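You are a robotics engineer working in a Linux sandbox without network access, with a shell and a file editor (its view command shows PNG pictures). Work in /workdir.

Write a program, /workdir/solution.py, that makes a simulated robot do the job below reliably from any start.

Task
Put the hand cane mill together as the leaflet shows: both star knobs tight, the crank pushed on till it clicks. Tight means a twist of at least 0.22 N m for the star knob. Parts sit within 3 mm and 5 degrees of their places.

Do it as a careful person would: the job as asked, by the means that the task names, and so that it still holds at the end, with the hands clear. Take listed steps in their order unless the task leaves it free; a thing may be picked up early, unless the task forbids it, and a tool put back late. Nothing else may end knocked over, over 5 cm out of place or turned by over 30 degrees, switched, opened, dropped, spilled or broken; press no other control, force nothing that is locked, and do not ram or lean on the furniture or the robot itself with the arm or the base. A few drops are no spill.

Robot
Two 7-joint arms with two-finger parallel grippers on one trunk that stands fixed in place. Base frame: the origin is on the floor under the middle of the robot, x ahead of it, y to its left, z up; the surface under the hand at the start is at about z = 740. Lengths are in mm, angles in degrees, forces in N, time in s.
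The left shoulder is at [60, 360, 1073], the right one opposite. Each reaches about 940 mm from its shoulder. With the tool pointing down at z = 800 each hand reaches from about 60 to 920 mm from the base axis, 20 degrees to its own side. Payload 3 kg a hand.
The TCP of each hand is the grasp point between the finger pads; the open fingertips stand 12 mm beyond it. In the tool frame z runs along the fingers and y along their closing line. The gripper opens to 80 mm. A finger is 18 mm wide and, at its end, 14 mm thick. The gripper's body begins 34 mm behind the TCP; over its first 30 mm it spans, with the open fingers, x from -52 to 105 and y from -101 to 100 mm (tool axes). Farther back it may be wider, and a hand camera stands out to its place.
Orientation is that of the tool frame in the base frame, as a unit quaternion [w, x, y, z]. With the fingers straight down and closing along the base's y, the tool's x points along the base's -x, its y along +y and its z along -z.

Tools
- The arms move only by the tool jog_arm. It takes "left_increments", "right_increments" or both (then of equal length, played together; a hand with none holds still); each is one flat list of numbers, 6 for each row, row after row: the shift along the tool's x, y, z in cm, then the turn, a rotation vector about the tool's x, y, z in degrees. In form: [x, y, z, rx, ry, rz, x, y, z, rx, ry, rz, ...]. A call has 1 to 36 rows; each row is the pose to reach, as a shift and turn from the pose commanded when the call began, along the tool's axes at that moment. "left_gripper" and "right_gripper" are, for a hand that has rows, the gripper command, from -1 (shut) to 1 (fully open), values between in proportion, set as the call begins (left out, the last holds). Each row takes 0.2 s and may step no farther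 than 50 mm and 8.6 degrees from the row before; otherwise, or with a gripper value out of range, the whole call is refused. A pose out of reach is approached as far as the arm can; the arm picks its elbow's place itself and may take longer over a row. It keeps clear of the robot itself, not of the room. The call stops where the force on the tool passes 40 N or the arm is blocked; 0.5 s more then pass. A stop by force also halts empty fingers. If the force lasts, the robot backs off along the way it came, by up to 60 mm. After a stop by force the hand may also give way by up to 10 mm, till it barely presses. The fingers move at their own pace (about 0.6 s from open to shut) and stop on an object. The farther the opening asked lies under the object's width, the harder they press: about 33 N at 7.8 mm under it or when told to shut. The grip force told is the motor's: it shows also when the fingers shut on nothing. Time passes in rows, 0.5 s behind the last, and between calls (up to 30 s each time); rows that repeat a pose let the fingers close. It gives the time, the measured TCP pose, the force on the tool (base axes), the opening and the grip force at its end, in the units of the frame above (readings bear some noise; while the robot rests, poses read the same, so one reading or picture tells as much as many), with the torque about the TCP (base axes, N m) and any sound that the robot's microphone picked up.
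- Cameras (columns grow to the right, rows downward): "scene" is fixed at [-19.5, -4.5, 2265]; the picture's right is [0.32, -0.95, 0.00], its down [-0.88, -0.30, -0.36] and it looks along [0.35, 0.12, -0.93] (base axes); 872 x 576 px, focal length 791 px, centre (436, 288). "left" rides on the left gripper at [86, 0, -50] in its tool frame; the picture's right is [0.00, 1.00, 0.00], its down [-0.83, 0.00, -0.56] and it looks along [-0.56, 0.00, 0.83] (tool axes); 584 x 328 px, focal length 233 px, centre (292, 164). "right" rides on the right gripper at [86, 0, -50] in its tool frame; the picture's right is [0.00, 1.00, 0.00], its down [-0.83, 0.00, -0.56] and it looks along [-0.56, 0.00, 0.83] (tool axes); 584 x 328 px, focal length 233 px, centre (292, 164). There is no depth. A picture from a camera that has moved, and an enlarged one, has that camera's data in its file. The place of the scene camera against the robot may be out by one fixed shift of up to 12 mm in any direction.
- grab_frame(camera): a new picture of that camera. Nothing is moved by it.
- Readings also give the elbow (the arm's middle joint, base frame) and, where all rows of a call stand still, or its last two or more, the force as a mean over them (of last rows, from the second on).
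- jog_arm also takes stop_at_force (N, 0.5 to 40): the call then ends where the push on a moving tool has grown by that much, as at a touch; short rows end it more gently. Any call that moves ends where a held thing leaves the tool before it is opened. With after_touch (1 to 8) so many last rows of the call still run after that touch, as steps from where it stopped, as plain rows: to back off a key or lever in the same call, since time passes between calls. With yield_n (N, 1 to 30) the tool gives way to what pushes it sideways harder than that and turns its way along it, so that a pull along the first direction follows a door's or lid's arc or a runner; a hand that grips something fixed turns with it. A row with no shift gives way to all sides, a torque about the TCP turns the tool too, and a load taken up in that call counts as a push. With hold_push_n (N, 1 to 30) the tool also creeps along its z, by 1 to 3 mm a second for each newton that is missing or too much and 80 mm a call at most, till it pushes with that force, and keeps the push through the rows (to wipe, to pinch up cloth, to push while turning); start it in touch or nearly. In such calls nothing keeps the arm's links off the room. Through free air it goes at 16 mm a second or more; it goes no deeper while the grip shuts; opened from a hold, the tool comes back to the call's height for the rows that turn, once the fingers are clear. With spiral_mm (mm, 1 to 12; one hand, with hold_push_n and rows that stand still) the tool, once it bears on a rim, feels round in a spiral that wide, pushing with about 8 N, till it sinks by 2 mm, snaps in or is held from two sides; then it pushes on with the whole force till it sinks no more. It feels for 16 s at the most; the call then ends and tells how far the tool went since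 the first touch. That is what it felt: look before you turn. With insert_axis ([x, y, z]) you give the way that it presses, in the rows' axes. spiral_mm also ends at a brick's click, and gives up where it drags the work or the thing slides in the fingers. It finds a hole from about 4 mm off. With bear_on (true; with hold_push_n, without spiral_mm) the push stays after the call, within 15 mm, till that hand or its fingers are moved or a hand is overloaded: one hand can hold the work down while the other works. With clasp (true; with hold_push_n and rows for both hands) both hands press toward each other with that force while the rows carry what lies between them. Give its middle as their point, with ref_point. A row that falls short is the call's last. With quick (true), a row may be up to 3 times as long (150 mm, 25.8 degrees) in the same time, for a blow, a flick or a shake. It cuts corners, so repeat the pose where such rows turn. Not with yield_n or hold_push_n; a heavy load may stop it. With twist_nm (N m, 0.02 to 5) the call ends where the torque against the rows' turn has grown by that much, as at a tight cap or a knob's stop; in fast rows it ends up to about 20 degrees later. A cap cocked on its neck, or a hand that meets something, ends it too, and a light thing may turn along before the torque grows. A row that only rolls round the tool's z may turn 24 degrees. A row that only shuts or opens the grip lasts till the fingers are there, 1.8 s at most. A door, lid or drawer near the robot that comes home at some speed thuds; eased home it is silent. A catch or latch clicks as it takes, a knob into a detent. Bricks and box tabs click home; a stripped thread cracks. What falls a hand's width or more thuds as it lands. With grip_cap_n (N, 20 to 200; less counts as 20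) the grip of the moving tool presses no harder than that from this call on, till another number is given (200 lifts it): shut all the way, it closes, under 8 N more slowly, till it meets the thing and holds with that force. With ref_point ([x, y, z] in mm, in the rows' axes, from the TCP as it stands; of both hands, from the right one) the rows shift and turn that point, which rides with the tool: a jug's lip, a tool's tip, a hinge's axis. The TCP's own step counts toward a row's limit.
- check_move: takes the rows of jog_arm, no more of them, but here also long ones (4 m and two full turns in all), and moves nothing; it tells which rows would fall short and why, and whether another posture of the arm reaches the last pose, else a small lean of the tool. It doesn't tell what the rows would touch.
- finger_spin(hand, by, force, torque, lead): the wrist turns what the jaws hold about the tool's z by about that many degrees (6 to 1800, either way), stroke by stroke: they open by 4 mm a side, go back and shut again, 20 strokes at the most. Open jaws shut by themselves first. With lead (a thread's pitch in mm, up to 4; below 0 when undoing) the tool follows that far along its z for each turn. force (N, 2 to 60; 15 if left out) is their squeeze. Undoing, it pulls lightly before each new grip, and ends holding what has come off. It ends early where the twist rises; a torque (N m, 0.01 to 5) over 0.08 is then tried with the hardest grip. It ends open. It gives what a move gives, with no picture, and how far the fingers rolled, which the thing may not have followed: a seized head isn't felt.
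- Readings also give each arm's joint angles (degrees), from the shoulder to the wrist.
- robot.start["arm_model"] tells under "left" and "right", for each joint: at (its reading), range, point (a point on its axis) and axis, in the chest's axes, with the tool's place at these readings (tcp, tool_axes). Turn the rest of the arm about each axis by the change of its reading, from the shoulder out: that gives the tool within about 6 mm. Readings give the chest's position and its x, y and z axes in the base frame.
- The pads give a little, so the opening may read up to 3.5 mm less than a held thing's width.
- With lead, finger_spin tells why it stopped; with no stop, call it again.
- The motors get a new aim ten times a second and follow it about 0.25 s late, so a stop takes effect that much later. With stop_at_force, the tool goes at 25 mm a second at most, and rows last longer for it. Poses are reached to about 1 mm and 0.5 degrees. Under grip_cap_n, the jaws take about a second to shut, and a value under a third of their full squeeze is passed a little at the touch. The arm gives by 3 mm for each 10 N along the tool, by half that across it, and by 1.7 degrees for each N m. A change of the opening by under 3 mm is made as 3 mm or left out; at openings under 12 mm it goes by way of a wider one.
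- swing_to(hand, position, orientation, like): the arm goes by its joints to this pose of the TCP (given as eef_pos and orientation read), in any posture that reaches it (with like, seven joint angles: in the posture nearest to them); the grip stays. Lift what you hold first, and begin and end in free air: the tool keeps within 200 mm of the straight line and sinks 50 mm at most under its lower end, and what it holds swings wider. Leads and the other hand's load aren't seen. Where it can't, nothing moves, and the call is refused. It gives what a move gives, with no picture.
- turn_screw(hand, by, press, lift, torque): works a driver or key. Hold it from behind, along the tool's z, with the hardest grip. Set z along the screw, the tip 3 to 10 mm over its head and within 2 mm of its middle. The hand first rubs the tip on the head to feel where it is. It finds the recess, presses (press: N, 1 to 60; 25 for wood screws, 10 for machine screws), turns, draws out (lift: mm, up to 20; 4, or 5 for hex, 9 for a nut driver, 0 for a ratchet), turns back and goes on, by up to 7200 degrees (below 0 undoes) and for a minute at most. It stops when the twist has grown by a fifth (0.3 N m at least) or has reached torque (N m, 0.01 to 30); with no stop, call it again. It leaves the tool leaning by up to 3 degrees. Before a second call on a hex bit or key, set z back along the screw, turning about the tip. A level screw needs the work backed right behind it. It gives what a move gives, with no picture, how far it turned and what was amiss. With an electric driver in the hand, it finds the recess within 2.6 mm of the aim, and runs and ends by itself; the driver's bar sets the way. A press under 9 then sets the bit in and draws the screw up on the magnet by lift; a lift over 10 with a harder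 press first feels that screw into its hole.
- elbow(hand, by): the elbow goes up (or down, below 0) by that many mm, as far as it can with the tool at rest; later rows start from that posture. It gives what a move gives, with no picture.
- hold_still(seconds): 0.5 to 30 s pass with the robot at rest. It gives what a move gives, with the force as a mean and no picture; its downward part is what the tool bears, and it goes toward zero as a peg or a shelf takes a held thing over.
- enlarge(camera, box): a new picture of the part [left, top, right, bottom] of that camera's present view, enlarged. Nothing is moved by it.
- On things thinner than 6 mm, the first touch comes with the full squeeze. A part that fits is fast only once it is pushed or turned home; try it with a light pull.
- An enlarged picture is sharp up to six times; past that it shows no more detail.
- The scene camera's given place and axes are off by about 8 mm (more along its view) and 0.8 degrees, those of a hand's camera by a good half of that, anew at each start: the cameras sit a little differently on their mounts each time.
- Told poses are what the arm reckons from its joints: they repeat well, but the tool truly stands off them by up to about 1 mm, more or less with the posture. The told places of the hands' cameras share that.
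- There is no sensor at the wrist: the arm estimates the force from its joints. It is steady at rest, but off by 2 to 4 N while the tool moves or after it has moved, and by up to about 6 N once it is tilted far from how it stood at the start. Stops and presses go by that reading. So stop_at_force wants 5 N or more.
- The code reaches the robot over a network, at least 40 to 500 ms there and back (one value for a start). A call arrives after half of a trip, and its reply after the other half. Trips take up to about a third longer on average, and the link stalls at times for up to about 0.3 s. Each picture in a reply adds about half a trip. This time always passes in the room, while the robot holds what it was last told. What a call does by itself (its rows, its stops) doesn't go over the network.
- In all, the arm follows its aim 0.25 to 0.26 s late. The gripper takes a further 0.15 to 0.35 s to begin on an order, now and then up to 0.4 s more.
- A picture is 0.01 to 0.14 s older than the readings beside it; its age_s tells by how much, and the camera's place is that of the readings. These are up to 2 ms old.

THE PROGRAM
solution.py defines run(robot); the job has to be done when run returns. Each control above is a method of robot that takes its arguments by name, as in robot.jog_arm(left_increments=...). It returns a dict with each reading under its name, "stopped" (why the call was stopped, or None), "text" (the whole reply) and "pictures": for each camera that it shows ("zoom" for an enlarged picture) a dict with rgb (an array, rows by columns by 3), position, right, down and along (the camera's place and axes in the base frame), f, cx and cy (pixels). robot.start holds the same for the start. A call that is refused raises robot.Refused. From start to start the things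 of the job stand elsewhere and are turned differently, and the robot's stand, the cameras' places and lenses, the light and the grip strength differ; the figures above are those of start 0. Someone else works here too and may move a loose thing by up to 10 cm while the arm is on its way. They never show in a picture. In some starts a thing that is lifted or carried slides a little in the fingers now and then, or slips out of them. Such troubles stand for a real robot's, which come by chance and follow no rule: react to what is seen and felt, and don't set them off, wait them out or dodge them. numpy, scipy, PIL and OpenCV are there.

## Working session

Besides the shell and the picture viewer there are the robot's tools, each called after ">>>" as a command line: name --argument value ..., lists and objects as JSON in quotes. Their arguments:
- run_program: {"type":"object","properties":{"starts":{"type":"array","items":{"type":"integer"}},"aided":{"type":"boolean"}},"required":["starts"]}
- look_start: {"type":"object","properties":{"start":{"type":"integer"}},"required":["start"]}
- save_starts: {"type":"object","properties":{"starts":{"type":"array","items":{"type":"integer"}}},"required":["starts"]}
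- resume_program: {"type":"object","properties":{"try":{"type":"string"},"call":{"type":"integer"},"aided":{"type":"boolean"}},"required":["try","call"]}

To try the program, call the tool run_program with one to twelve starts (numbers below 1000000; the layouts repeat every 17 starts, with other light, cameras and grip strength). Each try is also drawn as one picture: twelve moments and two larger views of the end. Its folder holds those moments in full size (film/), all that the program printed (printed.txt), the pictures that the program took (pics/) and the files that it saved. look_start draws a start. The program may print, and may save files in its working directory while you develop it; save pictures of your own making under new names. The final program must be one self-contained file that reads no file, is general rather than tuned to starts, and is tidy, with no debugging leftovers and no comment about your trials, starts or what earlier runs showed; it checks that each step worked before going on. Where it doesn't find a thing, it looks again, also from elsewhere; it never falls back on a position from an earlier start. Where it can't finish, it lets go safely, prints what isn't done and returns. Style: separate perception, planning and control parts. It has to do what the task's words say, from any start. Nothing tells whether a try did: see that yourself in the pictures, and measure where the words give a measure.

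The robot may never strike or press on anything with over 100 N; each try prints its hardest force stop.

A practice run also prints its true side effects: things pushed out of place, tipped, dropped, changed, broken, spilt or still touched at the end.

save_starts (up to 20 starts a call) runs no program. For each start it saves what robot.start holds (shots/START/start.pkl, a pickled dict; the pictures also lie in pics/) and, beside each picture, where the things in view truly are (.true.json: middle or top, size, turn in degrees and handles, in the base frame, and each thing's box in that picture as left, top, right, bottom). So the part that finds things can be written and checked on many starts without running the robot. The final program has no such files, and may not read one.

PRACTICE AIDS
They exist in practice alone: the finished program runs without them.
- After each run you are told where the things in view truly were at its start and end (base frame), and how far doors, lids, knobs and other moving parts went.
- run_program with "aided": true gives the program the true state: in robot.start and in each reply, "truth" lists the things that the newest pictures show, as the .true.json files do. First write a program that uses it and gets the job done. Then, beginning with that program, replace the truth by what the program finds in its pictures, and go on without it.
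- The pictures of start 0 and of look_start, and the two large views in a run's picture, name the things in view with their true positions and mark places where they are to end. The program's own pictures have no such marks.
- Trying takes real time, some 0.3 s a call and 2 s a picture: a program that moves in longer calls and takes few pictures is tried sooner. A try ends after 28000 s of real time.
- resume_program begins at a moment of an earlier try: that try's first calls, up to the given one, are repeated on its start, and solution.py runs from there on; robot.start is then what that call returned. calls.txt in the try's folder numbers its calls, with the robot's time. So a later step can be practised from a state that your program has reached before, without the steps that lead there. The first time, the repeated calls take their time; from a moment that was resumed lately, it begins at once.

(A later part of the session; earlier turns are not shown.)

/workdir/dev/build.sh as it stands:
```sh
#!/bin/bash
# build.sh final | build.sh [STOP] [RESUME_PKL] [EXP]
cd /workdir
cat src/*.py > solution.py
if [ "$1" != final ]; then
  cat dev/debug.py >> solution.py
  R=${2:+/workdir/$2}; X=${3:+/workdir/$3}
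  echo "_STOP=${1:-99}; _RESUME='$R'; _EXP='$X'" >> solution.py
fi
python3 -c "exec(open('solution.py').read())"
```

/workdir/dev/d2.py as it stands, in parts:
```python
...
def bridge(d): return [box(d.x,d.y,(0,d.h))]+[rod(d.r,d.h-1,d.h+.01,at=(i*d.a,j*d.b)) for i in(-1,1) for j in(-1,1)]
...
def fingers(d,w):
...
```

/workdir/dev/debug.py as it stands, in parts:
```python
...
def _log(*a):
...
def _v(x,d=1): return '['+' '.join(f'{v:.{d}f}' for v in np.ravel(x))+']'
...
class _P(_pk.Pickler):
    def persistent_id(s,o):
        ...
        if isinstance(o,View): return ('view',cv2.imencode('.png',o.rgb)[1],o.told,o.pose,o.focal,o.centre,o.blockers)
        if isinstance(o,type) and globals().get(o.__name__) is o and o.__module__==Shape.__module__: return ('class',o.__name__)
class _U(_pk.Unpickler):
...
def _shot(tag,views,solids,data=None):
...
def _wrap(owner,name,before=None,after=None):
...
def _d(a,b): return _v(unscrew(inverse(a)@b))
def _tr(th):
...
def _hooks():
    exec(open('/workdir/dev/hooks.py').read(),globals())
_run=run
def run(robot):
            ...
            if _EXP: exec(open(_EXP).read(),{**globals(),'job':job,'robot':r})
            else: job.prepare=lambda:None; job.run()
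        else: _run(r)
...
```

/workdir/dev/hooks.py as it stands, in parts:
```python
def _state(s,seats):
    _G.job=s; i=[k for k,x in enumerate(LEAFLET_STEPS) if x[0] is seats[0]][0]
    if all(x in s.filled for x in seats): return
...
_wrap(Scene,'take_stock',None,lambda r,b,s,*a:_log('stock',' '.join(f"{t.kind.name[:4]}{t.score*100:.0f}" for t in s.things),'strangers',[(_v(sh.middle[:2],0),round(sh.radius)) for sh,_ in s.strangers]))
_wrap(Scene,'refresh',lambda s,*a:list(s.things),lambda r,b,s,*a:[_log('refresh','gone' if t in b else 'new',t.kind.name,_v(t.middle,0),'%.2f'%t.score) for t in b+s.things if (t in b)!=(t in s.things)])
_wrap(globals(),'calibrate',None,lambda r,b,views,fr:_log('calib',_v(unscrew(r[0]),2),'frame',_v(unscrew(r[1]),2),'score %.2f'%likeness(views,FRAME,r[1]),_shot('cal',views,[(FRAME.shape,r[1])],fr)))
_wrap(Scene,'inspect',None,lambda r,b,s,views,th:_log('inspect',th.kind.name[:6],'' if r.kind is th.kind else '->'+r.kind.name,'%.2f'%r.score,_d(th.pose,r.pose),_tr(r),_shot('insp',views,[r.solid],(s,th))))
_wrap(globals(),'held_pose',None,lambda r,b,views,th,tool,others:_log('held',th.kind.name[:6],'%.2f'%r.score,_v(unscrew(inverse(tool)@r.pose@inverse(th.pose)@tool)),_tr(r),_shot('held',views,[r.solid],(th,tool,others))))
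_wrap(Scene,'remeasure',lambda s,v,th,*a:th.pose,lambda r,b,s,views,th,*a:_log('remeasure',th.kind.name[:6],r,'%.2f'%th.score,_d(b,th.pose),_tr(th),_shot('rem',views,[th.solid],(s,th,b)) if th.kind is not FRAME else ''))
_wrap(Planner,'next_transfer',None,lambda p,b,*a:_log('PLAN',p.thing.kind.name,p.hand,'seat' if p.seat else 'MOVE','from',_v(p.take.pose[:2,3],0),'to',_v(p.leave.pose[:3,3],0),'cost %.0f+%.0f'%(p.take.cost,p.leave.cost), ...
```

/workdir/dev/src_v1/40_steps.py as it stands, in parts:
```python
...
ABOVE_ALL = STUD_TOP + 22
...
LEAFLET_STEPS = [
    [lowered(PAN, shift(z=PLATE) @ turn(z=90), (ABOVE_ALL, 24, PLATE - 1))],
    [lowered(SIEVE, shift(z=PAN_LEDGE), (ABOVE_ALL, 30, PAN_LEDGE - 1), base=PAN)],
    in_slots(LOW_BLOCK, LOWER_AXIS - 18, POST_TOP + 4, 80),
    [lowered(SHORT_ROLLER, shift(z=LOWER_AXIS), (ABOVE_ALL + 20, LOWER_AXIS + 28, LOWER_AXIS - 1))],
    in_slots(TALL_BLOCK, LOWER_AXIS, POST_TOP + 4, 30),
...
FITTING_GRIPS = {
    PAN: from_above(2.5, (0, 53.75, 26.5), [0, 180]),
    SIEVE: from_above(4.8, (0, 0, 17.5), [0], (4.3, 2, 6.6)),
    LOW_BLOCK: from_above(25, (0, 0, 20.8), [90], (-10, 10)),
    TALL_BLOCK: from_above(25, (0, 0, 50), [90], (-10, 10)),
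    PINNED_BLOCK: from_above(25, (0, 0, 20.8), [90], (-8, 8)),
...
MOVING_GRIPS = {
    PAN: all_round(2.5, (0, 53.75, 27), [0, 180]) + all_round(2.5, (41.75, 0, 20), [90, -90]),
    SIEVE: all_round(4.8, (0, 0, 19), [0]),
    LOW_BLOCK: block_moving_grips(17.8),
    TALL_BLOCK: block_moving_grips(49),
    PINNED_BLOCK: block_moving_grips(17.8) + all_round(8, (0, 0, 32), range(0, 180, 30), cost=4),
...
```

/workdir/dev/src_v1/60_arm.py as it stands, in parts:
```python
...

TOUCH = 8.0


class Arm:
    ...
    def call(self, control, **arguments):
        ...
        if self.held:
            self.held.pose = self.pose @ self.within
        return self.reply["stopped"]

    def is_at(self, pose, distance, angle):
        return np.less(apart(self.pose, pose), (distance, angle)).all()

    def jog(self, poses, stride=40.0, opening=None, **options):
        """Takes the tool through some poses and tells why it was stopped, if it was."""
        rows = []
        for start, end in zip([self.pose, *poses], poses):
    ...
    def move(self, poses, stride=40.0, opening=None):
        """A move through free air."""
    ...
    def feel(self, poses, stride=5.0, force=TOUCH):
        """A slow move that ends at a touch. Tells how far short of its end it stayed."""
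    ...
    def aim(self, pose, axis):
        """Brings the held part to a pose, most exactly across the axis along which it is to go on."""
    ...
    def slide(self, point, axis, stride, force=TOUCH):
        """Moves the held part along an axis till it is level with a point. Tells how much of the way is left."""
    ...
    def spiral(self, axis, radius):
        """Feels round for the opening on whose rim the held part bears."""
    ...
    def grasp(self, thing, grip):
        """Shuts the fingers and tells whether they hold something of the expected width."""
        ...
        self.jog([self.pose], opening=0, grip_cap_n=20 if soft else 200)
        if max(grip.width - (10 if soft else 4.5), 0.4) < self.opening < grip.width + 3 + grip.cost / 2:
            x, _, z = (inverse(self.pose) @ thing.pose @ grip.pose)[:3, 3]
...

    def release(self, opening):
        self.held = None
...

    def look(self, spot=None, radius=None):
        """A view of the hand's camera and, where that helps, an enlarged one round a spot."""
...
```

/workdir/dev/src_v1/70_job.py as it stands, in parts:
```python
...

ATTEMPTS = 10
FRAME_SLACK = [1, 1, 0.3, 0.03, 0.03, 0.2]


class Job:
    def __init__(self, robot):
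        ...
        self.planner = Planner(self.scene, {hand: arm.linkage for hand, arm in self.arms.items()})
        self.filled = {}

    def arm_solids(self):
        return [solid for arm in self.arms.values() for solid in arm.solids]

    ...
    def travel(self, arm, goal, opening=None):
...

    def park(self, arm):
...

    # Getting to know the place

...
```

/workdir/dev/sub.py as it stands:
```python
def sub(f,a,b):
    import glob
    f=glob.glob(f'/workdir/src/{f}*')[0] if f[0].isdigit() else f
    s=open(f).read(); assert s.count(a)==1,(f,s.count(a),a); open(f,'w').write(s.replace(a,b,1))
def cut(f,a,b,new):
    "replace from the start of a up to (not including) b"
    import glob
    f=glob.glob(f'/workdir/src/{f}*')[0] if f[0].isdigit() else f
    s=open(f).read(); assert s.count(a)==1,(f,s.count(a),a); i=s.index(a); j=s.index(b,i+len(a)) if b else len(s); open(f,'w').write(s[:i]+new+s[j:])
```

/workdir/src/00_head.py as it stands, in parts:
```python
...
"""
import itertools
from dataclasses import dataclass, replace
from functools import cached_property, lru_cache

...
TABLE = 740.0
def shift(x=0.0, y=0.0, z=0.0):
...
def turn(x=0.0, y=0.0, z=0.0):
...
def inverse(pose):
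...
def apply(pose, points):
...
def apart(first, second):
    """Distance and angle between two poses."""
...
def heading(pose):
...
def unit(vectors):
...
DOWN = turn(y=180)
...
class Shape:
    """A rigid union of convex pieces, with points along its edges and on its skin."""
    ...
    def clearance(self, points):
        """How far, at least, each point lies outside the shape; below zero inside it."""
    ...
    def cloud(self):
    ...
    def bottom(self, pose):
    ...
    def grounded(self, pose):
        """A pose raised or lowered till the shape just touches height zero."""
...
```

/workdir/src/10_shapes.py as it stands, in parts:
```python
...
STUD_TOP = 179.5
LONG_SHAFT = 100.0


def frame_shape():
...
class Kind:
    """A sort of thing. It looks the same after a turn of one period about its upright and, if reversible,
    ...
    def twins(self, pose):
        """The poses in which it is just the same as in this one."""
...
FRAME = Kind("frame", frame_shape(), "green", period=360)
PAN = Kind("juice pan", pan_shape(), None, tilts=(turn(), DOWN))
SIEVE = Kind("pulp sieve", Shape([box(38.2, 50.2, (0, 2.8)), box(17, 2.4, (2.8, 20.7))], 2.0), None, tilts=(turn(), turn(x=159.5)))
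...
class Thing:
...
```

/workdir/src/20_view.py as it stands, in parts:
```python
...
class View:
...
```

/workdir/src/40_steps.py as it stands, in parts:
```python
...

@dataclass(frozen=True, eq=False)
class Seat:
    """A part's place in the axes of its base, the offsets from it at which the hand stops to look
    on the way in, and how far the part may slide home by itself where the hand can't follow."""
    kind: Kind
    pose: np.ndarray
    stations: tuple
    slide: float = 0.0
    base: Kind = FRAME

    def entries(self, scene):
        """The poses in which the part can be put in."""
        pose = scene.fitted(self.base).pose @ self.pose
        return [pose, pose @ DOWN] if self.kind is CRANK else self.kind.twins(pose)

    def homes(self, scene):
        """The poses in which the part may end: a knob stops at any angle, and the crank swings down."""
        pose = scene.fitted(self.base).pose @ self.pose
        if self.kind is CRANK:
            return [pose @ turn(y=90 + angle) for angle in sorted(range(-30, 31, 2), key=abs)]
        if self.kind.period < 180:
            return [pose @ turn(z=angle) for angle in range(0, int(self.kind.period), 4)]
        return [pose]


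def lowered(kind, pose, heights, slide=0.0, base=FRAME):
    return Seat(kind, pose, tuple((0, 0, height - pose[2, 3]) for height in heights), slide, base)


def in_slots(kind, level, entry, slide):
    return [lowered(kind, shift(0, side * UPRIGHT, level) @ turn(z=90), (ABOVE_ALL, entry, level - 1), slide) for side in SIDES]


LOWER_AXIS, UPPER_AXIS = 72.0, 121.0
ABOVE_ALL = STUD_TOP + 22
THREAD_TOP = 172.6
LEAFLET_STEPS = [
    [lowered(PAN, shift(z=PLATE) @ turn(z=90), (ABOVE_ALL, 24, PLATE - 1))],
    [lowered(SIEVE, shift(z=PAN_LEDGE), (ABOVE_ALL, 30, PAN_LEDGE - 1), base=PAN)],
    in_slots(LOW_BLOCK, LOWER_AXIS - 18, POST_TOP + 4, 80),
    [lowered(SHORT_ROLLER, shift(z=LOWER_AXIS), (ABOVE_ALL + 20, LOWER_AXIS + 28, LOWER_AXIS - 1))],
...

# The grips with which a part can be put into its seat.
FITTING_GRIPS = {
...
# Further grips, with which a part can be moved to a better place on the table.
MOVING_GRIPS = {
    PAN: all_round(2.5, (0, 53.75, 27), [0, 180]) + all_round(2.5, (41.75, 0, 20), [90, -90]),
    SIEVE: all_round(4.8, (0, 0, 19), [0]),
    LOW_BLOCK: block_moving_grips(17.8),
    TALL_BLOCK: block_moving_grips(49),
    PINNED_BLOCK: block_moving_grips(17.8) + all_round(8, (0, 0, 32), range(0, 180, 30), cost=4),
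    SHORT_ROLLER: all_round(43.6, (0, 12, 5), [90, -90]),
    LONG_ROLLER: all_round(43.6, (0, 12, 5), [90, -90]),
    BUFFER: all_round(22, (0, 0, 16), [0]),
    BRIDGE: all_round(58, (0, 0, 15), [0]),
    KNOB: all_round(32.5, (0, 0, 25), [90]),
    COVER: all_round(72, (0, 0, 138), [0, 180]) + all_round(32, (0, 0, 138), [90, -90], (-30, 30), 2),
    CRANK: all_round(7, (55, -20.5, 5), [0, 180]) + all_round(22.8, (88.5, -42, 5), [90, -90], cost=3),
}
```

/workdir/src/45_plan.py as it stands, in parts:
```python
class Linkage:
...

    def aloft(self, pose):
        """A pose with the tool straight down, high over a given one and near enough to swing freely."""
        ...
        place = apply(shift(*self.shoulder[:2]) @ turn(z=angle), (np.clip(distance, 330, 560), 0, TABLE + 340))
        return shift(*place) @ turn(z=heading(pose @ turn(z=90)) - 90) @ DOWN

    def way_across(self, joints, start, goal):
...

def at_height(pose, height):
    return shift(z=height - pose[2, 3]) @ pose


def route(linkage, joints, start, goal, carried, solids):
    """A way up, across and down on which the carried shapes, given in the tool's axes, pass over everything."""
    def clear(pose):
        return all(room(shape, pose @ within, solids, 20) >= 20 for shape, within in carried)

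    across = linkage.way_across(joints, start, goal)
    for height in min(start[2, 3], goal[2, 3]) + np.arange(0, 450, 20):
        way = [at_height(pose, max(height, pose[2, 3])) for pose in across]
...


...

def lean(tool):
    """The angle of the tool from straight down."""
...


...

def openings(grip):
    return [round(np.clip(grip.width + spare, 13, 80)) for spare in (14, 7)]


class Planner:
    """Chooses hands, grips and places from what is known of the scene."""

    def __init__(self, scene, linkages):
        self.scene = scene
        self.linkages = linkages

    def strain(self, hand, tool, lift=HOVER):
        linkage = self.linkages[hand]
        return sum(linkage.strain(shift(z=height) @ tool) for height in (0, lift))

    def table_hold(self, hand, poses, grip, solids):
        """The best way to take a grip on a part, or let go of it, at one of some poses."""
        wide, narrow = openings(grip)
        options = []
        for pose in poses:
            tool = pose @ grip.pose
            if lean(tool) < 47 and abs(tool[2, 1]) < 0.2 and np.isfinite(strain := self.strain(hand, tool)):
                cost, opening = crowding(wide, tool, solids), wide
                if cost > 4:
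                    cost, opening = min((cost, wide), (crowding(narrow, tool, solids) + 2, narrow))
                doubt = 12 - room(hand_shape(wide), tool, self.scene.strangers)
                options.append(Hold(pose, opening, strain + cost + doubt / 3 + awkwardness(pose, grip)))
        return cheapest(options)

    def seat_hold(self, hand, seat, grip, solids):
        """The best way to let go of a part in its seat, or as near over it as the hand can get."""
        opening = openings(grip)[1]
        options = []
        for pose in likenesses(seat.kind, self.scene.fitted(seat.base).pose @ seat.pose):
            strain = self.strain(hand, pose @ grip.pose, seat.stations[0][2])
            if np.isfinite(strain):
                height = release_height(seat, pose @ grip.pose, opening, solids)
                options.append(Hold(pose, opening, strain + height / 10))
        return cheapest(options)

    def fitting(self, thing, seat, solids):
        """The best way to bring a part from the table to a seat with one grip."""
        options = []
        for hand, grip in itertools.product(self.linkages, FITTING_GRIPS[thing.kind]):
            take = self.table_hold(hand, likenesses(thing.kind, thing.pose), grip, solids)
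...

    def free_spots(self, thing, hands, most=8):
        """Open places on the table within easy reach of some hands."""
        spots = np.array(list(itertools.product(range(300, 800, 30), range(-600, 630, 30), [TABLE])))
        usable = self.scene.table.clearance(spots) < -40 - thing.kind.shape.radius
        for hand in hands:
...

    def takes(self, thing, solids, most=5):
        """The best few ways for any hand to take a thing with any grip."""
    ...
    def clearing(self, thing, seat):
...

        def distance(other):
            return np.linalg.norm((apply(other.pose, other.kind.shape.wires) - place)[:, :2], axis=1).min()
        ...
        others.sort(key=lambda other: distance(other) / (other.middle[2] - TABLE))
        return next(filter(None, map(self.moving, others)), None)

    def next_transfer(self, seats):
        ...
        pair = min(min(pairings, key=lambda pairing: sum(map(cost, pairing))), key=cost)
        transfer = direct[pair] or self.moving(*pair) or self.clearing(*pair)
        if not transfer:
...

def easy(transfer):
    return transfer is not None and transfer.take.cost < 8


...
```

```bash
cd /workdir && cat > dev/t.py <<'EOF'
from sub import *
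cut('40','@dataclass(frozen=True, eq=False)\nclass Grip','# The grips with which a part can be put','''@dataclass(frozen=True, eq=False)
class Grip:
    """The tool's pose in a part's axes, the width between the pads, and by how much that may turn out otherwise."""
    pose: np.ndarray
    width: float
    play: float = 0.0


def from_above(width, point, headings, offsets=(0,)):
    return [Grip(shift(*point) @ turn(z=angle) @ DOWN @ shift(x=offset), width) for angle in headings for offset in offsets]


def about_pads(pads, angle, tilt):
    """The tool's pose with the middle of its pads at a point, at some heading and tilt about the closing line."""
    return shift(*pads) @ turn(z=angle) @ DOWN @ turn(y=tilt) @ shift(z=-5)


def all_round(width, points, headings, play=0.0):
    """Grips from every side about a closing line."""
    return [Grip(about_pads(point, angle, tilt), width, play)
            for point, angle, tilt in itertools.product(points, headings, range(-180, 180, 6))]


def block_moving_grips(height):
    deep, shallow = (6.8, height - 6.8), (height - 0.5,)
    return (all_round(25, itertools.product([0], (-9, 0, 9), deep), [90])
            + all_round(38, itertools.product((-10, 10), [0], deep), [0], 1)
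            + all_round(25, itertools.product([0], (-15, 15), shallow), [90], 3)
            + all_round(38, itertools.product((-15, -6, 6, 15), [0], shallow), [0], 3))


def rough_grips(thing):
    """Grips at any heading over a small part's middle; the part may turn as the fingers shut."""
    corners = apply(thing.pose, thing.kind.shape.corners)
    pads = (*thing.middle[:2], corners[:, 2].max() - 6.5)
    tools = [about_pads(pads, angle, tilt) for angle in range(0, 360, 15) for tilt in range(-45, 46, 15)]
    grips = [Grip(inverse(thing.pose) @ tool, 2 * abs((corners - pads) @ tool[:3, 1]).max(), ROUGH) for tool in tools]
    return [grip for grip in grips if grip.width < 72]


ROUGH = 30.0

''')
cut('40','MOVING_GRIPS = {',None,'''MOVING_GRIPS = {
    PAN: all_round(2.5, [(0, 53.75, 22)], [0, 180]) + all_round(2.5, [(41.75, 0, 15)], [90, -90]),
    SIEVE: all_round(4.8, [(0, 0, 14)], [0]),
    LOW_BLOCK: block_moving_grips(17.8),
    TALL_BLOCK: block_moving_grips(49),
    PINNED_BLOCK: block_moving_grips(17.8) + all_round(8, [(0, 0, 27)], range(0, 180, 30), 4),
    SHORT_ROLLER: all_round(43.6, [(0, 12, 0)], [90, -90]),
    LONG_ROLLER: all_round(43.6, [(0, 12, 0)], [90, -90]),
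    BUFFER: all_round(22, [(0, 0, 11)], [0]),
    BRIDGE: all_round(58, [(0, 0, 10.5)], [0]),
    KNOB: all_round(32.5, [(0, 0, 20)], [90]) + all_round(36, [(0, 0, 17), (0, 0, 21)], [0], 3),
    COVER: (all_round(72, [(0, 0, 133), (0, 0, 10)], [0, 180])
            + all_round(32, itertools.product([0], (-30, 30), (133, 10)), [90, -90], 2)),
    CRANK: all_round(7, [(55, -20, 0)], [0, 180]) + all_round(22.8, [(88.7, -42, 0)], [90, -90], 3),
}
''')
sub('45','''    def aloft(self, pose):''','''    def wrist_room(self, tool, solids):
        """The least gap between the wrist or the forearm and the table or some solids."""
        _, points, axes = self.forward(self.posture(tool))
        wrist, forearm = points[5], points[3] - points[5]
        balls = wrist + np.array([70 * axes[5], -70 * axes[5], *np.outer((0, 0.2, 0.4), forearm)])
        gaps = [shape.cloud.query(apply(inverse(pose), balls))[0].min() for shape, pose in solids]
        return min([balls[:, 2].min() - TABLE, *gaps]) - 58

    def aloft(self, pose):''')
sub('45','''        return shift(*place) @ turn(z=heading(pose @ turn(z=90)) - 90) @ DOWN
''','''        poses = {spin: shift(*place) @ turn(z=heading(pose @ turn(z=90)) - 90 + spin) @ DOWN for spin in (0, -40, 40)}
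        return poses[min(poses, key=lambda spin: self.strain(poses[spin]) + abs(spin) / 20)]
''')
sub('45','''    for height in min(start[2, 3], goal[2, 3]) + np.arange(0, 450, 20):''','''    lowest = max(min(start[2, 3], goal[2, 3]), TABLE + 60 + 4 * max(lean(start), lean(goal)))
    for height in lowest + np.arange(0, 450, 20):''')
cut('45','def lean(tool)','@dataclass\nclass Hold','''def workable(tool, opening):
    """Whether the hand can come straight down to a pose as far as the table is concerned."""
    return (lean(tool) < 62 and abs(tool[2, 1]) < 0.3
            and HAND_BODY.bottom(tool) > TABLE + 3 and fingers_shape(opening).bottom(tool) > TABLE + 0.8)


def crowding(opening, tool, solids):
    """The cost of bringing the hand straight down to a pose; infinite where it would touch something."""
    least = 12.0
    for height in (0, 12, 30, 60):
        least = room(hand_shape(opening), shift(z=height) @ tool, solids, least) if least >= TIGHT else 0
    return 24 / least if least >= TIGHT else np.inf


def release_height(seat, tool, opening, solids, gap=TIGHT):
    """How far over a seat the hand has to stop; infinite if that is more than the part may slide."""
    free = (height for height in np.arange(0, seat.slide + 1, 1.5)
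            if room(hand_shape(opening), shift(z=height) @ tool, solids, TIGHT) >= gap)
    return next(free, np.inf)


def openings(grip):
    return [round(np.clip(grip.width + spare, 13, 80)) for spare in (14, 7)]


def awkwardness(pose, grip):
    return grip.play + lean(pose @ grip.pose) / 8


def uprightness(kind, pose):
    return max(twin[2, 2] for twin in kind.twins(pose))


def landings(kind, rest, grip):
    """The poses at the table's origin in which a hand with this grip can let go of a part so that it
    settles as in a resting pose, each with the angle by which it has to tip for that."""
    found = []
    for twin in kind.twins(rest):
        tool = twin @ grip.pose
        if abs(tool[2, 1]) < 0.1 and lean(tool) < 80:
            for slant in (0, -3, 3, -6, 6, -9, 9, -12, 12, -15, 15, -18, 18):
                pose = shift(z=TABLE) @ kind.shape.grounded(tool @ turn(y=slant) @ inverse(grip.pose))
                if workable(pose @ grip.pose, openings(grip)[0]):
                    found.append((pose, abs(slant)))
                    break
    return found


''')
sub('45','''def at_height(pose, height):
    return shift(z=height - pose[2, 3]) @ pose
''','''def at_height(pose, height):
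    return shift(z=height - pose[2, 3]) @ pose


def lean(tool):
    """The angle of the tool from straight down."""
    return np.degrees(np.arccos(np.clip(-tool[2, 2], -1, 1)))
''')
cut('45','''def openings(grip):
    return [round(np.clip(grip.width + spare, 13, 80)) for spare in (14, 7)]


class Planner''','    def free_spots','''class Planner:
    """Chooses hands, grips and places from what is known of the scene."""

    def __init__(self, scene, linkages):
        self.scene = scene
        self.linkages = linkages

    def strain(self, hand, tool, lift=HOVER):
        linkage = self.linkages[hand]
        return sum(linkage.strain(shift(z=height) @ tool) for height in (0, lift))

    def vantages(self, hand, thing):
        """Up to three poses on different sides from which a hand's camera shows most of a thing, the best first."""
        solids, rated = self.scene.solids(thing), []
        for angle in range(0, 360, 30):
            for height in (110, 170, 230):
                tool = shift(*thing.middle) @ turn(z=angle) @ shift(56 - 0.6 * height, 0, height) @ DOWN
                if (np.isfinite(strain := self.strain(hand, tool)) and self.linkages[hand].wrist_room(tool, solids) > 20
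                        and room(hand_shape(80), tool, self.scene.solids() + self.scene.strangers, 22) >= 22):
                    merit = share_in_sight(apply(tool, (86, 0, -50)), thing, solids) - strain / 100 - height / 2000
                    rated.append((merit, tool))
                    break
        chosen = []
        for _, tool in sorted(rated, key=lambda entry: -entry[0]):
            if all(apart(tool, other)[1] > 80 for other in chosen):
                chosen.append(tool)
        return chosen[:3]

    def table_hold(self, hand, poses, grip, solids):
        """The best way to take a grip on a part, or let go of it, at one of some poses."""
        wide, narrow = openings(grip)
        options = []
        for pose in poses:
            tool = pose @ grip.pose
            if (workable(tool, wide) and np.isfinite(strain := self.strain(hand, tool))
                    and self.linkages[hand].wrist_room(tool, solids) > 3):
                cost, opening = crowding(wide, tool, solids), wide
                if cost > 4:
                    cost, opening = min((cost, wide), (crowding(narrow, tool, solids) + 2, narrow))
                doubt = 12 - room(hand_shape(wide), tool, self.scene.strangers)
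                options.append(Hold(pose, opening, strain + cost + doubt / 3 + awkwardness(pose, grip)))
        return cheapest(options)

    def seat_hold(self, hand, seat, grip, solids):
        """The best way to let go of a part in its seat, or as near over it as the hand can get."""
        opening = openings(grip)[1]
        options = []
        for pose in seat.entries(self.scene):
            tool = pose @ grip.pose
            if lean(tool) < 45 and np.isfinite(strain := self.strain(hand, tool, seat.stations[0][2])):
                options.append(Hold(pose, opening, strain + release_height(seat, tool, opening, solids) / 10))
        return cheapest(options)

    def fitters(self, seat, solids):
        return [hand for hand in self.linkages if any(self.seat_hold(hand, seat, grip, solids) for grip in FITTING_GRIPS[seat.kind])]

    def fitting(self, thing, seat, solids):
        """The best way to bring a part from the table to a seat with one grip."""
        options = []
        for hand, grip in itertools.product(self.linkages, FITTING_GRIPS[thing.kind]):
            take = self.table_hold(hand, thing.kind.twins(thing.pose), grip, solids)
            leave = take and self.seat_hold(hand, seat, grip, solids)
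            options.append(leave and Transfer(thing, hand, grip, take, leave, seat))
        return cheapest(options)

''')
sub('45','usable = self.scene.table.clearance(spots) < -40 - thing.kind.shape.radius','usable = self.scene.table.clearance(spots) < -max(110, 40 + thing.kind.shape.radius)')
cut('45','    def takes(self','        def distance(other)','''    def takes(self, thing, rest, grips, solids, most=6):
        """The best few ways for any hand to take a thing so that it can be left in a resting pose."""
        kind, poses = thing.kind, thing.kind.twins(thing.pose)
        efforts = {}
        for grip in grips:
            usable = [pose for pose in poses if workable(pose @ grip.pose, openings(grip)[0])]
            if usable and (slants := [slant for _, slant in landings(kind, rest, grip)]):
                efforts[grip] = min(slants) / 3, min(awkwardness(pose, grip) for pose in usable)
        found = []
        for grip in sorted(efforts, key=lambda grip: sum(efforts[grip])):
            if len(found) >= most and sum(efforts[grip]) + 3 > found[0][0]:
                break
            if room(hand_shape(openings(grip)[0]), grip.pose, [(kind.shape, np.eye(4))], 2) > 0.5:
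                for hand in self.linkages:
                    if hold := self.table_hold(hand, poses, grip, solids):
                        found.append((hold.cost + efforts[grip][0], hold, hand, grip))
                found.sort(key=lambda entry: entry[0])
        return [entry[1:] for entry in found[:most]]

    def shifts(self, thing, rest, grips, fitters):
        """Ways to leave a part in the open, each with the pose in which it comes to rest there."""
        kind, solids = thing.kind, self.scene.solids(thing)
        for take, hand, grip in self.takes(thing, rest, grips, solids):
            for spot in self.free_spots(thing, [hand] if hand in fitters else [hand, *fitters[:1]]):
                options = []
                for angle, (landing, slant) in itertools.product(range(0, 360, 30), landings(kind, rest, grip)):
                    place = shift(*spot[:2]) @ turn(z=angle) @ shift(*-apply(rest, kind.shape.middle)[:2])
                    if room(kind.shape, place @ landing, solids, 20) >= 20:
                        if leave := self.table_hold(hand, [place @ landing], grip, solids):
                            leave.cost += slant / 3 + apart(leave.pose, take.pose)[1] / 90
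                            options.append((Transfer(thing, hand, grip, take, leave), place @ shift(z=TABLE) @ rest))
                yield from sorted(options, key=lambda option: option[0].cost)[:6]

    def is_handy(self, thing, seat, solids):
        """Whether a part lies so that it is easy to fit, or else to set more upright."""
        kind = thing.kind
        if transfer := self.fitting(thing, seat, solids):
            return transfer.take.cost < 8
        return any(self.takes(thing, rest, MOVING_GRIPS[kind], solids, 1) for rest in more_upright(thing))

    def moving(self, thing, seat=None, roughly=False):
        """A way to put a part down in the open; if a seat is given, so that it is nearer to being fitted."""
        kind, solids = thing.kind, self.scene.solids(thing)
        fitters = self.fitters(seat, solids) if seat else []
        grips = rough_grips(thing) if roughly else FITTING_GRIPS[kind] + MOVING_GRIPS[kind]
        as_it_lies = kind.shape.grounded(shift(*-thing.pose[:3, 3]) @ thing.pose)
        if not seat:
            return next(self.shifts(thing, as_it_lies, grips, fitters), [None])[0]
        for rest in [as_it_lies] if roughly else [*more_upright(thing), as_it_lies]:
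            first = None
            for transfer, settled in itertools.islice(self.shifts(thing, rest, grips, fitters), 30 * bool(fitters)):
                if self.is_handy(Thing(kind, settled), seat, solids):
                    return transfer
                first = first or transfer
            if first and rest is not as_it_lies:
                return first
        return None

    def clearing(self, thing, seat):
        """A way to move the loose part that is most in the hand's way, at a thing or at its seat."""
        seat_free = self.fitters(seat, self.scene.solids(thing))
        if not seat_free and not self.fitters(seat, [other.solid for other in self.scene.things if not other.loose]):
            raise Setback(f"no hand can get at the place of the {thing.kind.name}")
        place = thing.middle if seat_free else seat.entries(self.scene)[0][:3, 3]

''')
sub('45','''        return next(filter(None, map(self.moving, others)), None)
''','''        return next(filter(None, (self.moving(other, roughly=roughly) for roughly in (False, True) for other in others)), None)
''')
sub('45','''direct[pair] or self.moving(*pair) or self.clearing(*pair)''','''direct[pair] or self.moving(*pair) or self.clearing(*pair) or self.moving(*pair, roughly=True)''')
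cut('45','\n\ndef easy(transfer)',None,'')
sub('45','''def uprightness(kind, pose):
    return max(twin[2, 2] for twin in kind.twins(pose))
''','''def more_upright(thing):
    """The resting poses in which a thing is clearly more upright than it is now."""
    uprightness = max(twin[2, 2] for twin in thing.kind.twins(thing.pose))
    return [rest for rest in thing.kind.rests if rest[2, 2] > uprightness + (0.01 if uprightness > 0.7 else 0.5)]
''')

# ---------------- arm
sub('60','''            self.held.pose = self.pose @ self.within
        return self.reply["stopped"]
''','''            self.held.pose = self.pose @ self.within
            if self.opening <= SHUT:
                thing, self.held = self.held, None
                raise Mislaid(thing, "slipped out of the fingers")
        return self.reply["stopped"] or ""

    def heard(self, *sounds):
        return any(sound in (self.reply.get("heard") or "") for sound in sounds)
''')
sub('60','TOUCH = 8.0\n','TOUCH = 8.0\nSHUT = 0.4\n')
sub('60','''        if max(grip.width - (10 if soft else 4.5), 0.4) < self.opening < grip.width + 3 + grip.cost / 2:''',
'''        if max(grip.width - grip.play - (10 if soft else 4.5), SHUT) < self.opening < grip.width + grip.play + 3:''')
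sub('60','''    def release(self, opening):''','''    def spin(self, angle, twist):
        """Turns a knob along its thread. Tells why that was stopped, if it was."""
        self.held = None
        return self.call("finger_spin", hand=self.hand, by=angle, force=15, torque=twist, lead=float(np.sign(angle) * PITCH))

    def release(self, opening):''')
sub('10','LONG_SHAFT = 100.0\n','LONG_SHAFT = 100.0\nPITCH = 1.25\n')

# ---------------- job
sub('70','''ATTEMPTS = 10
FRAME_SLACK = [1, 1, 0.3, 0.03, 0.03, 0.2]
''','''ATTEMPTS = 20
TWIST = 0.3
''')
sub('70','''        self.filled = {}
''','''        self.filled = {}
        self.fastened = set()
        self.transfer = None
''')
cut('70','    # Getting to know the place',None,'''    def park_both(self):
        for arm in self.arms.values():
            self.park(arm)

    # Finding things

    def prepare(self):
        for _ in range(3):
            self.park_both()
            self.scene.take_stock(self.arm_solids())
            if self.scene.frame and all(self.calibrate(arm) for arm in self.arms.values()):
                return
        raise Setback("the mill's frame is not to be seen")

    def calibrate(self, arm):
        """Finds the error of a hand's camera by looking at the frame from three sides."""
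        frame, views = self.scene.frame, []
        facing = arm.linkage.bearing(frame.pose)[0]
        for angle, opening in ((-80, 70), (0, 40), (80, 16)):
            self.travel(arm, shift(*frame.pose[:3, 3]) @ turn(z=facing + angle) @ shift(-30, 0, 225) @ DOWN, opening)
            views += arm.look()
        correction, pose = calibrate(views, search(views[1:2], FRAME, frame.pose, 40, 6).pose)
        if likeness(views, FRAME, pose) < FAIR_MATCH:
            return False
        arm.camera.correction = correction
        self.scene.align(pose)
        return True

    def walk_round(self, kind, spot):
        """Wide and close views of a hand camera from several sides of a spot, the freest last."""
        dummy = Thing(kind, shift(*spot - kind.shape.middle))
        arms = sorted(self.arms.values(), key=lambda arm: arm.linkage.bearing(dummy.pose)[1])
        arm, poses = max(((arm, self.planner.vantages(arm.hand, dummy)) for arm in arms), key=lambda pair: len(pair[1]))
        looks = []
        for pose in reversed(poses):
            self.travel(arm, pose, 80)
            looks.append(arm.look(spot, kind.shape.radius + 25))
        return [look[0] for look in looks], [look[-1] for look in looks]

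    def examine(self, kind, spot):
        """Works out how a part lies at a spot, and tells whether it is there."""
        homes = [seat.homes(self.scene)[0] for seat in self.open_seats() if seat.kind is kind]
        near = [home for home in homes if np.linalg.norm(Thing(kind, home).spot - spot) < 40]
        _, views = self.walk_round(kind, spot)
        return bool(views) and self.scene.identify(views, kind, spot, near)

    def hunt(self, kind):
        """Looks for a missing part with the hand cameras, first where it was last and then all over the table."""
        last = self.scene.last_seen.get(kind, self.scene.frame.middle)
        grid = np.array(list(itertools.product((450, 720), (-450, -150, 150, 450), [TABLE + 20])))
        for place in [np.array([*last[:2], TABLE + 20]), *sorted(grid, key=lambda point: np.linalg.norm(point - last))]:
            views, _ = self.walk_round(kind, place)
            if views and any(self.examine(kind, spot) for spot in self.scene.leads(views, kind)):
                return
        raise Setback(f"a {kind.name} is nowhere to be seen")

    def make_sure_of(self, thing):
        self.scene.forget(thing)
        self.examine(thing.kind, thing.spot)

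    def account_for(self, kind):
        """Brings the scene up to date, till it is known how all parts of a kind lie."""
        self.scene.refresh(self.arm_solids())
        if any(self.scene.missing([part]) for part in FITTING_GRIPS):
            self.park_both()
            self.scene.refresh(self.arm_solids())
        for thing in self.scene.loose(kind):
            if thing.disturbed:
                self.make_sure_of(thing)
        for _ in self.scene.missing(family_of(kind)):
            if self.scene.missing([kind]):
                self.hunt(kind)

    # Handling parts

    def take(self, arm, transfer):
        """Picks a part up; tells whether it lay as the plan took it to."""
        thing, grip, hold = transfer.thing, transfer.grip, transfer.take
        thing.pose = hold.pose
        self.travel(arm, shift(z=HOVER) @ hold.pose @ grip.pose, hold.opening)
        views = arm.look(thing.middle, thing.kind.shape.radius + 12)
        seen = self.scene.inspect(views, thing)
        if seen.score < max(FAIR_MATCH, min(0.6 * thing.score, CLEAR_MATCH)):
            raise Mislaid(thing, "is no longer as it was")
        if seen.kind is not thing.kind:
            for like in [thing, *self.scene.loose(seen.kind)]:
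                self.scene.forget(like)
            self.scene.things.append(seen)
            return False
        thing.pose = hold.pose = seen.pose
        tool = thing.pose @ grip.pose
        for other in self.scene.things:
            if other.loose and other is not thing and room(hand_shape(hold.opening), tool, [other.solid], 12) < 12:
                self.scene.touch_up(views[:1], other)
        if np.isinf(crowding(hold.opening, tool, self.scene.solids(thing))):
            return False
        above = shift(z=HOVER) @ tool
        if arm.feel([above, tool]) > 2 or not arm.grasp(thing, grip):
            arm.release(hold.opening)
            raise Mislaid(thing, "was not where the fingers reached for it")
        arm.move([shift(z=6) @ tool, above], 15)
        return True

    def sight(self, arm):
        """Measures how the held part sits in the fingers. Gives the views, or none if they don't show it."""
        thing = arm.held
        views = arm.look(thing.middle, thing.kind.shape.radius + 8)
        seen = held_pose(views, thing, arm.pose, arm.opening, self.scene.solids(thing))
        if seen.score < FAIR_MATCH:
            return []
        thing.pose, arm.within = seen.pose, inverse(arm.pose) @ seen.pose
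        return views

    def put_down(self, arm, grip, hold):
        thing, tool = arm.held, hold.pose @ grip.pose
        self.travel(arm, shift(z=45) @ tool)
        seen = self.sight(arm) and grip.play < ROUGH
        if seen and workable(true := hold.pose @ inverse(arm.within), hold.opening):
            tool = true
        arm.feel([shift(z=30) @ tool, shift(z=-1) @ tool], 3)
        arm.release(hold.opening)
        thing.disturbed = not seen or hold.pose[2, 2] < 0.999 or not in_place(thing.pose, [hold.pose])
        thing.pose = hold.pose
        arm.move([shift(z=HOVER) @ tool], 20)

    def guide(self, arm, start, end):
        """Moves the held part straight from one pose to another, feeling for the way where it catches."""
        axis = unit((end - start)[:3, 3])
        arm.aim(start, axis)
        for radius in (3, 5, None):
            left = arm.slide(end[:3, 3], axis, 5 if apart(start, end)[0] > 30 else 2.5)
            if left < 3:
                return
            if radius:
                arm.spiral(axis, radius)
        raise Setback(f"the {arm.held.kind.name} stuck {left:.0f} mm short of where it was to go")

    def bring_home(self, arm, transfer, way_out):
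        """Takes the held part from station to station into its seat, and notes the way out."""
        base, seat, thing = self.scene.fitted(transfer.seat.base), transfer.seat, transfer.thing
        place = inverse(base.pose) @ transfer.leave.pose
        self.travel(arm, base.pose @ shift(*seat.stations[0]) @ place @ inverse(arm.within))
        for here, there in zip(seat.stations, seat.stations[1:]):
            way_out.insert(0, arm.pose)
            views = self.sight(arm)
            tool, solids = transfer.leave.pose @ inverse(arm.within), self.scene.solids(thing)
            if not views or np.isinf(release_height(seat, tool, transfer.leave.opening, solids, gap=-0.5)):
                raise Setback(f"the {thing.kind.name} does not sit in the fingers as it should")
            if there is seat.stations[-1] and seat.slide:
                there = (0, 0, min(release_height(seat, tool, transfer.leave.opening, solids), seat.slide) or -1)
            origin = self.scene.remeasure(views, base)
            self.guide(arm, origin @ shift(*here) @ place, origin @ shift(*there) @ place)

    def screw_on(self, arm, home):
        """Spins the held knob down its stud till it is tight on the bridge. One that binds early is taken off again."""
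        knob, start = arm.held, arm.pose
        stopped = next(filter(None, (arm.spin(1800, TWIST) for _ in range(5))), "")
        if "torque" not in stopped:
            raise Mislaid(knob, "did not take the thread")
        if (arm.pose @ arm.within - home)[2, 3] > 2.5:
            arm.spin(-360 * (1 + max((start - arm.pose)[2, 3], 0) / PITCH) // 2, 2 * TWIST)
            raise Mislaid(knob, "bound on its thread")

    def push_on(self, arm, home):
        """Pushes the held crank on till it snaps, then draws the roller back to the middle of its play."""
        axis = home[:3, 1]
        for force in (30, 36):
            arm.slide(home[:3, 3] + 28 * axis, axis, 1.5, force)
            if arm.heard("snap", "click"):
                arm.feel([shift(*-2 * axis) @ arm.pose] * 3)
                if not arm.heard("pop"):
                    return
        raise Setback("the crank did not click")

    def insert(self, arm, transfer):
        seat, thing, way_out = transfer.seat, transfer.thing, []
        try:
            self.bring_home(arm, transfer, way_out)
            if fasten := {KNOB: self.screw_on, CRANK: self.push_on}.get(thing.kind):
                fasten(arm, transfer.leave.pose)
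                self.fastened.add(seat)
        except Setback:
            if arm.held and way_out:
                arm.feel(way_out, force=25)
            raise
        arm.release(transfer.leave.opening)
        thing.pose = seat.homes(self.scene)[0]
        rise = max(TABLE + ABOVE_ALL + 25 - arm.pose[2, 3], 40)
        arm.move([arm.pose @ shift(z=-5), arm.pose @ shift(z=-rise)], 15)
        self.check(arm, seat, thing)

    def check(self, arm, seat, thing):
        """Looks whether a part is in its seat, if need be from other sides."""
        for pose in [None, *self.planner.vantages(arm.hand, thing)]:
            if pose is not None:
                self.travel(arm, pose, 80)
            views = arm.look(thing.middle, thing.kind.shape.radius + 8)
            if self.scene.confirm(views, thing, seat.homes(self.scene)):
                return self.fill(seat, thing)
        raise Mislaid(thing, "is not to be seen in its place")

    def fill(self, seat, thing):
        thing.loose, self.filled[seat] = False, thing
        if thing.kind not in (PAN, KNOB, CRANK):
            thing.pose = seat.homes(self.scene)[0]

    # The steps

    def open_seats(self):
        """The empty seats of the first step that is not done."""
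        return next(filter(None, ([seat for seat in step if seat not in self.filled] for step in LEAFLET_STEPS)), [])

    def advance(self, seats):
        """Does the next thing towards filling some seats."""
        kind = seats[0].kind
        self.account_for(kind)
        for seat, thing in itertools.product(seats, self.scene.loose(kind)):
            if any(in_place(twin, seat.homes(self.scene)) for twin in kind.twins(thing.pose)):
                if seat in self.fastened or kind not in (KNOB, CRANK):
                    return self.fill(seat, thing)
        self.transfer = transfer = self.planner.next_transfer(seats)
        arm = self.arms[transfer.hand]
        if transfer.thing.disturbed:
            self.make_sure_of(transfer.thing)
        elif not self.take(arm, transfer):
            return
        elif transfer.seat:
            self.insert(arm, transfer)
        else:
            self.put_down(arm, transfer.grip, transfer.leave)

    def recover(self):
        """Puts back what a hand still holds, and gets the arms out of the way."""
        for arm in self.arms.values():
            if arm.held:
                self.put_down(arm, self.transfer.grip, self.transfer.take)
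        self.park_both()

    def do_step(self, step):
        setback = None
        for _ in range(ATTEMPTS):
            try:
                if setback:
                    self.recover()
                self.advance(self.open_seats())
                setback = None
            except Setback as latest:
                setback = latest
                if isinstance(setback, Mislaid):
                    self.scene.forget(setback.thing)
            if all(seat in self.filled for seat in step):
                return
        raise setback or Setback(f"the {step[0].kind.name} could not be brought to hand")

    def assemble(self):
        self.prepare()
        while step := self.open_seats():
            self.do_step(step)

    def stand_clear(self):
        """Sets down whatever is still held and takes the hands away."""
        try:
            self.recover()
        except Setback:
            for arm in self.arms.values():
                with suppress(Setback):
                    if arm.held:
                        arm.feel([at_height(arm.pose, TABLE)])
                        arm.release(min(arm.opening + 12, 80))
                    arm.jog([at_height(arm.pose, TABLE + 340)], 15)


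def run(robot):
    job = Job(robot)
    try:
        job.assemble()
    except Setback as setback:
        print(f"Stopped: {setback}.")
    finally:
        job.stand_clear()
        undone = [seat.kind.name for step in LEAFLET_STEPS for seat in step if seat not in job.filled]
        print(f"Not fitted: {', '.join(undone)}." if undone else "The mill is put together.")
''')
sub('00','import itertools\n','import itertools\nfrom contextlib import suppress\n')
sub('dev/debug.py','else: job.prepare=lambda:None; job.run()','''else:
                job.prepare=lambda:None; globals()['Job']=lambda r:job; _run(r)''')
sub('dev/debug.py','''if isinstance(o,type) and globals().get(o.__name__) is o and o.__module__==Shape.__module__''','''if isinstance(o,type) and o.__name__ in globals() and o.__module__==Shape.__module__''')
sub('dev/hooks.py','''if x[0] is seats[0]][0]''','''if seats[0] in x][0]''')
sub('dev/hooks.py','''lambda r,b,views,th,tool,others:''','''lambda r,b,views,th,tool,op,others:''')
cut('dev/hooks.py',"_wrap(Scene,'remeasure'","_wrap(Planner",'''_wrap(Scene,'remeasure',None,lambda r,b,s,views,th:_log('remeasure',th.kind.name[:6],r is not th.pose,_d(th.pose,r)))
_wrap(Scene,'touch_up',lambda s,v,th:th.pose,lambda r,b,s,views,th:_log('touch_up',th.kind.name[:6],_d(b,th.pose)))
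_wrap(Scene,'confirm',lambda s,v,th,*a:th.pose,lambda r,b,s,views,th,*a:_log('confirm',th.kind.name[:6],r,'%.2f'%th.score,'vis %.2f'%share_in_sight(views[0].eye,th,s.solids(th)+views[0].blockers),_d(b,th.pose),_tr(th),_shot('conf',views,[th.solid],(s,th,b))))
_wrap(Scene,'leads',None,lambda r,b,s,views,kind:_log('leads',kind.name[:6],[_v(p,0) for p in r],_shot('leads',views,[],(s,kind))))
_wrap(Scene,'identify',None,lambda r,b,s,views,kind,spot,g:_log('identify',kind.name[:6],_v(spot,0),r,*((s.things[-1].kind.name[:6],'%.2f'%s.things[-1].score,_v(s.things[-1].middle,0),'up',_v(s.things[-1].pose[2,:3],2),_tr(s.things[-1])) if r else ()),_shot('id',views,[s.things[-1].solid]*int(r),(s,kind,spot,g,r))))
''')
sub('dev/hooks.py',"""'%.2f'%t.score) for t in b""","""'%.2f'%t.score,'up',_v(t.pose[2,:3]),_tr(t)) for t in b""")
EOF
dev/py dev/t.py && bash dev/build.sh && time dev/py dev/p1.py 0 1 2 3 4 5
```

```text
0 r2 l2 r2 r2 l2 l2 [TAL:r3 w38 t0] r2 l2 l2 l2 r2 r2 l3 r2 l2 [GEA:r5 w72 t18] l2 l5 9s
1 r2 l7 r3 [LOW:r12 w38 t18] l2 l2 l2 r2 l2 r2 [PIN:r3 w38 t0] r2 r2 r14 l3 r2 r5 l3 r5 13s
2 r2 l2 r2 [LOW:r3 w38 t0] l3 l2 r2 [TAL:r6 w38 t18] l2 l2 l2 [PIN:r5 w25 t18] l2 r2 [RUB:r2 w22 t0] l2 l4 l2 r2 [GEA:l4 w32 t1] l3 r6 9s
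3 r2 l2 r2 l2 l2 r2 l2 l2 r2 [PIN:r3 w38 t0] l3 r2 l3 l3 l2 r12 l2 [CRA:r2 w7 t0] l5 7s
4 r2 l9 l2 [LOW:r4 w38 t0] r2 l2 l2 [TAL:r4 w38 t0] r2 l2 r2 l14 r3 [RUB:r6 w22 t12] r2 l3 l2 r2 l2 r6 18s
5 r2 l2 l2 l2 l2 l2 r3 l2 r2 [PIN:r4 w38 t6] l2 l2 r4 l4 l2 [STA:r6 w32.5 t24] l2 l2 r5 8s
real	1m3.293s
user	1m3.014s
sys	0m0.050s
```

```bash
cd /workdir && dev/py dev/p1.py 6 7 8 9 10 11
```

```text
6 r2 l3 r2 [LOW:r4 w25 t6] r2 l2 l2 r2 l2 l2 l4 r2 r2 r4 r2 [STA:r4 w32.5 t12] r2 l9 r15 8s
7 r2 [PUL:l2 w4.8 t0] r2 l2 r2 [GEA:l2 w72 t1] l2 r2 r2 l2 r2 [PIN:l4 w38 t6] l2 r2 l2 l4 l2 [STA:r4 w32.5 t12] r2 l4 r5 9s
8 l2 l2 r2 l2 l2 l2 l2 l2 r2 [PIN:r3 w38 t0] l2 r2 l2 l4 r2 [STA:l9 w32.5 t54] l2 [GEA:l2 w72 t0] l8 r9 12s
9 r2 l7 l2 r2 l2 r2 l2 l2 r2 [PIN:r5 w38 t12] l2 r2 l2 l3 r2 [STA:l3 w32.5 t6] l2 l4 r5 9s
10 r2 l4 l2 r2 l2 l2 r2 l2 r2 l2 r2 l2 l4 r3 r3 l3 r5 8s
11 r2 l2 r2 l4 l2 r2 l2 l2 l2 r2 l2 r2 l3 r2 r3 l2 r6 7s
```

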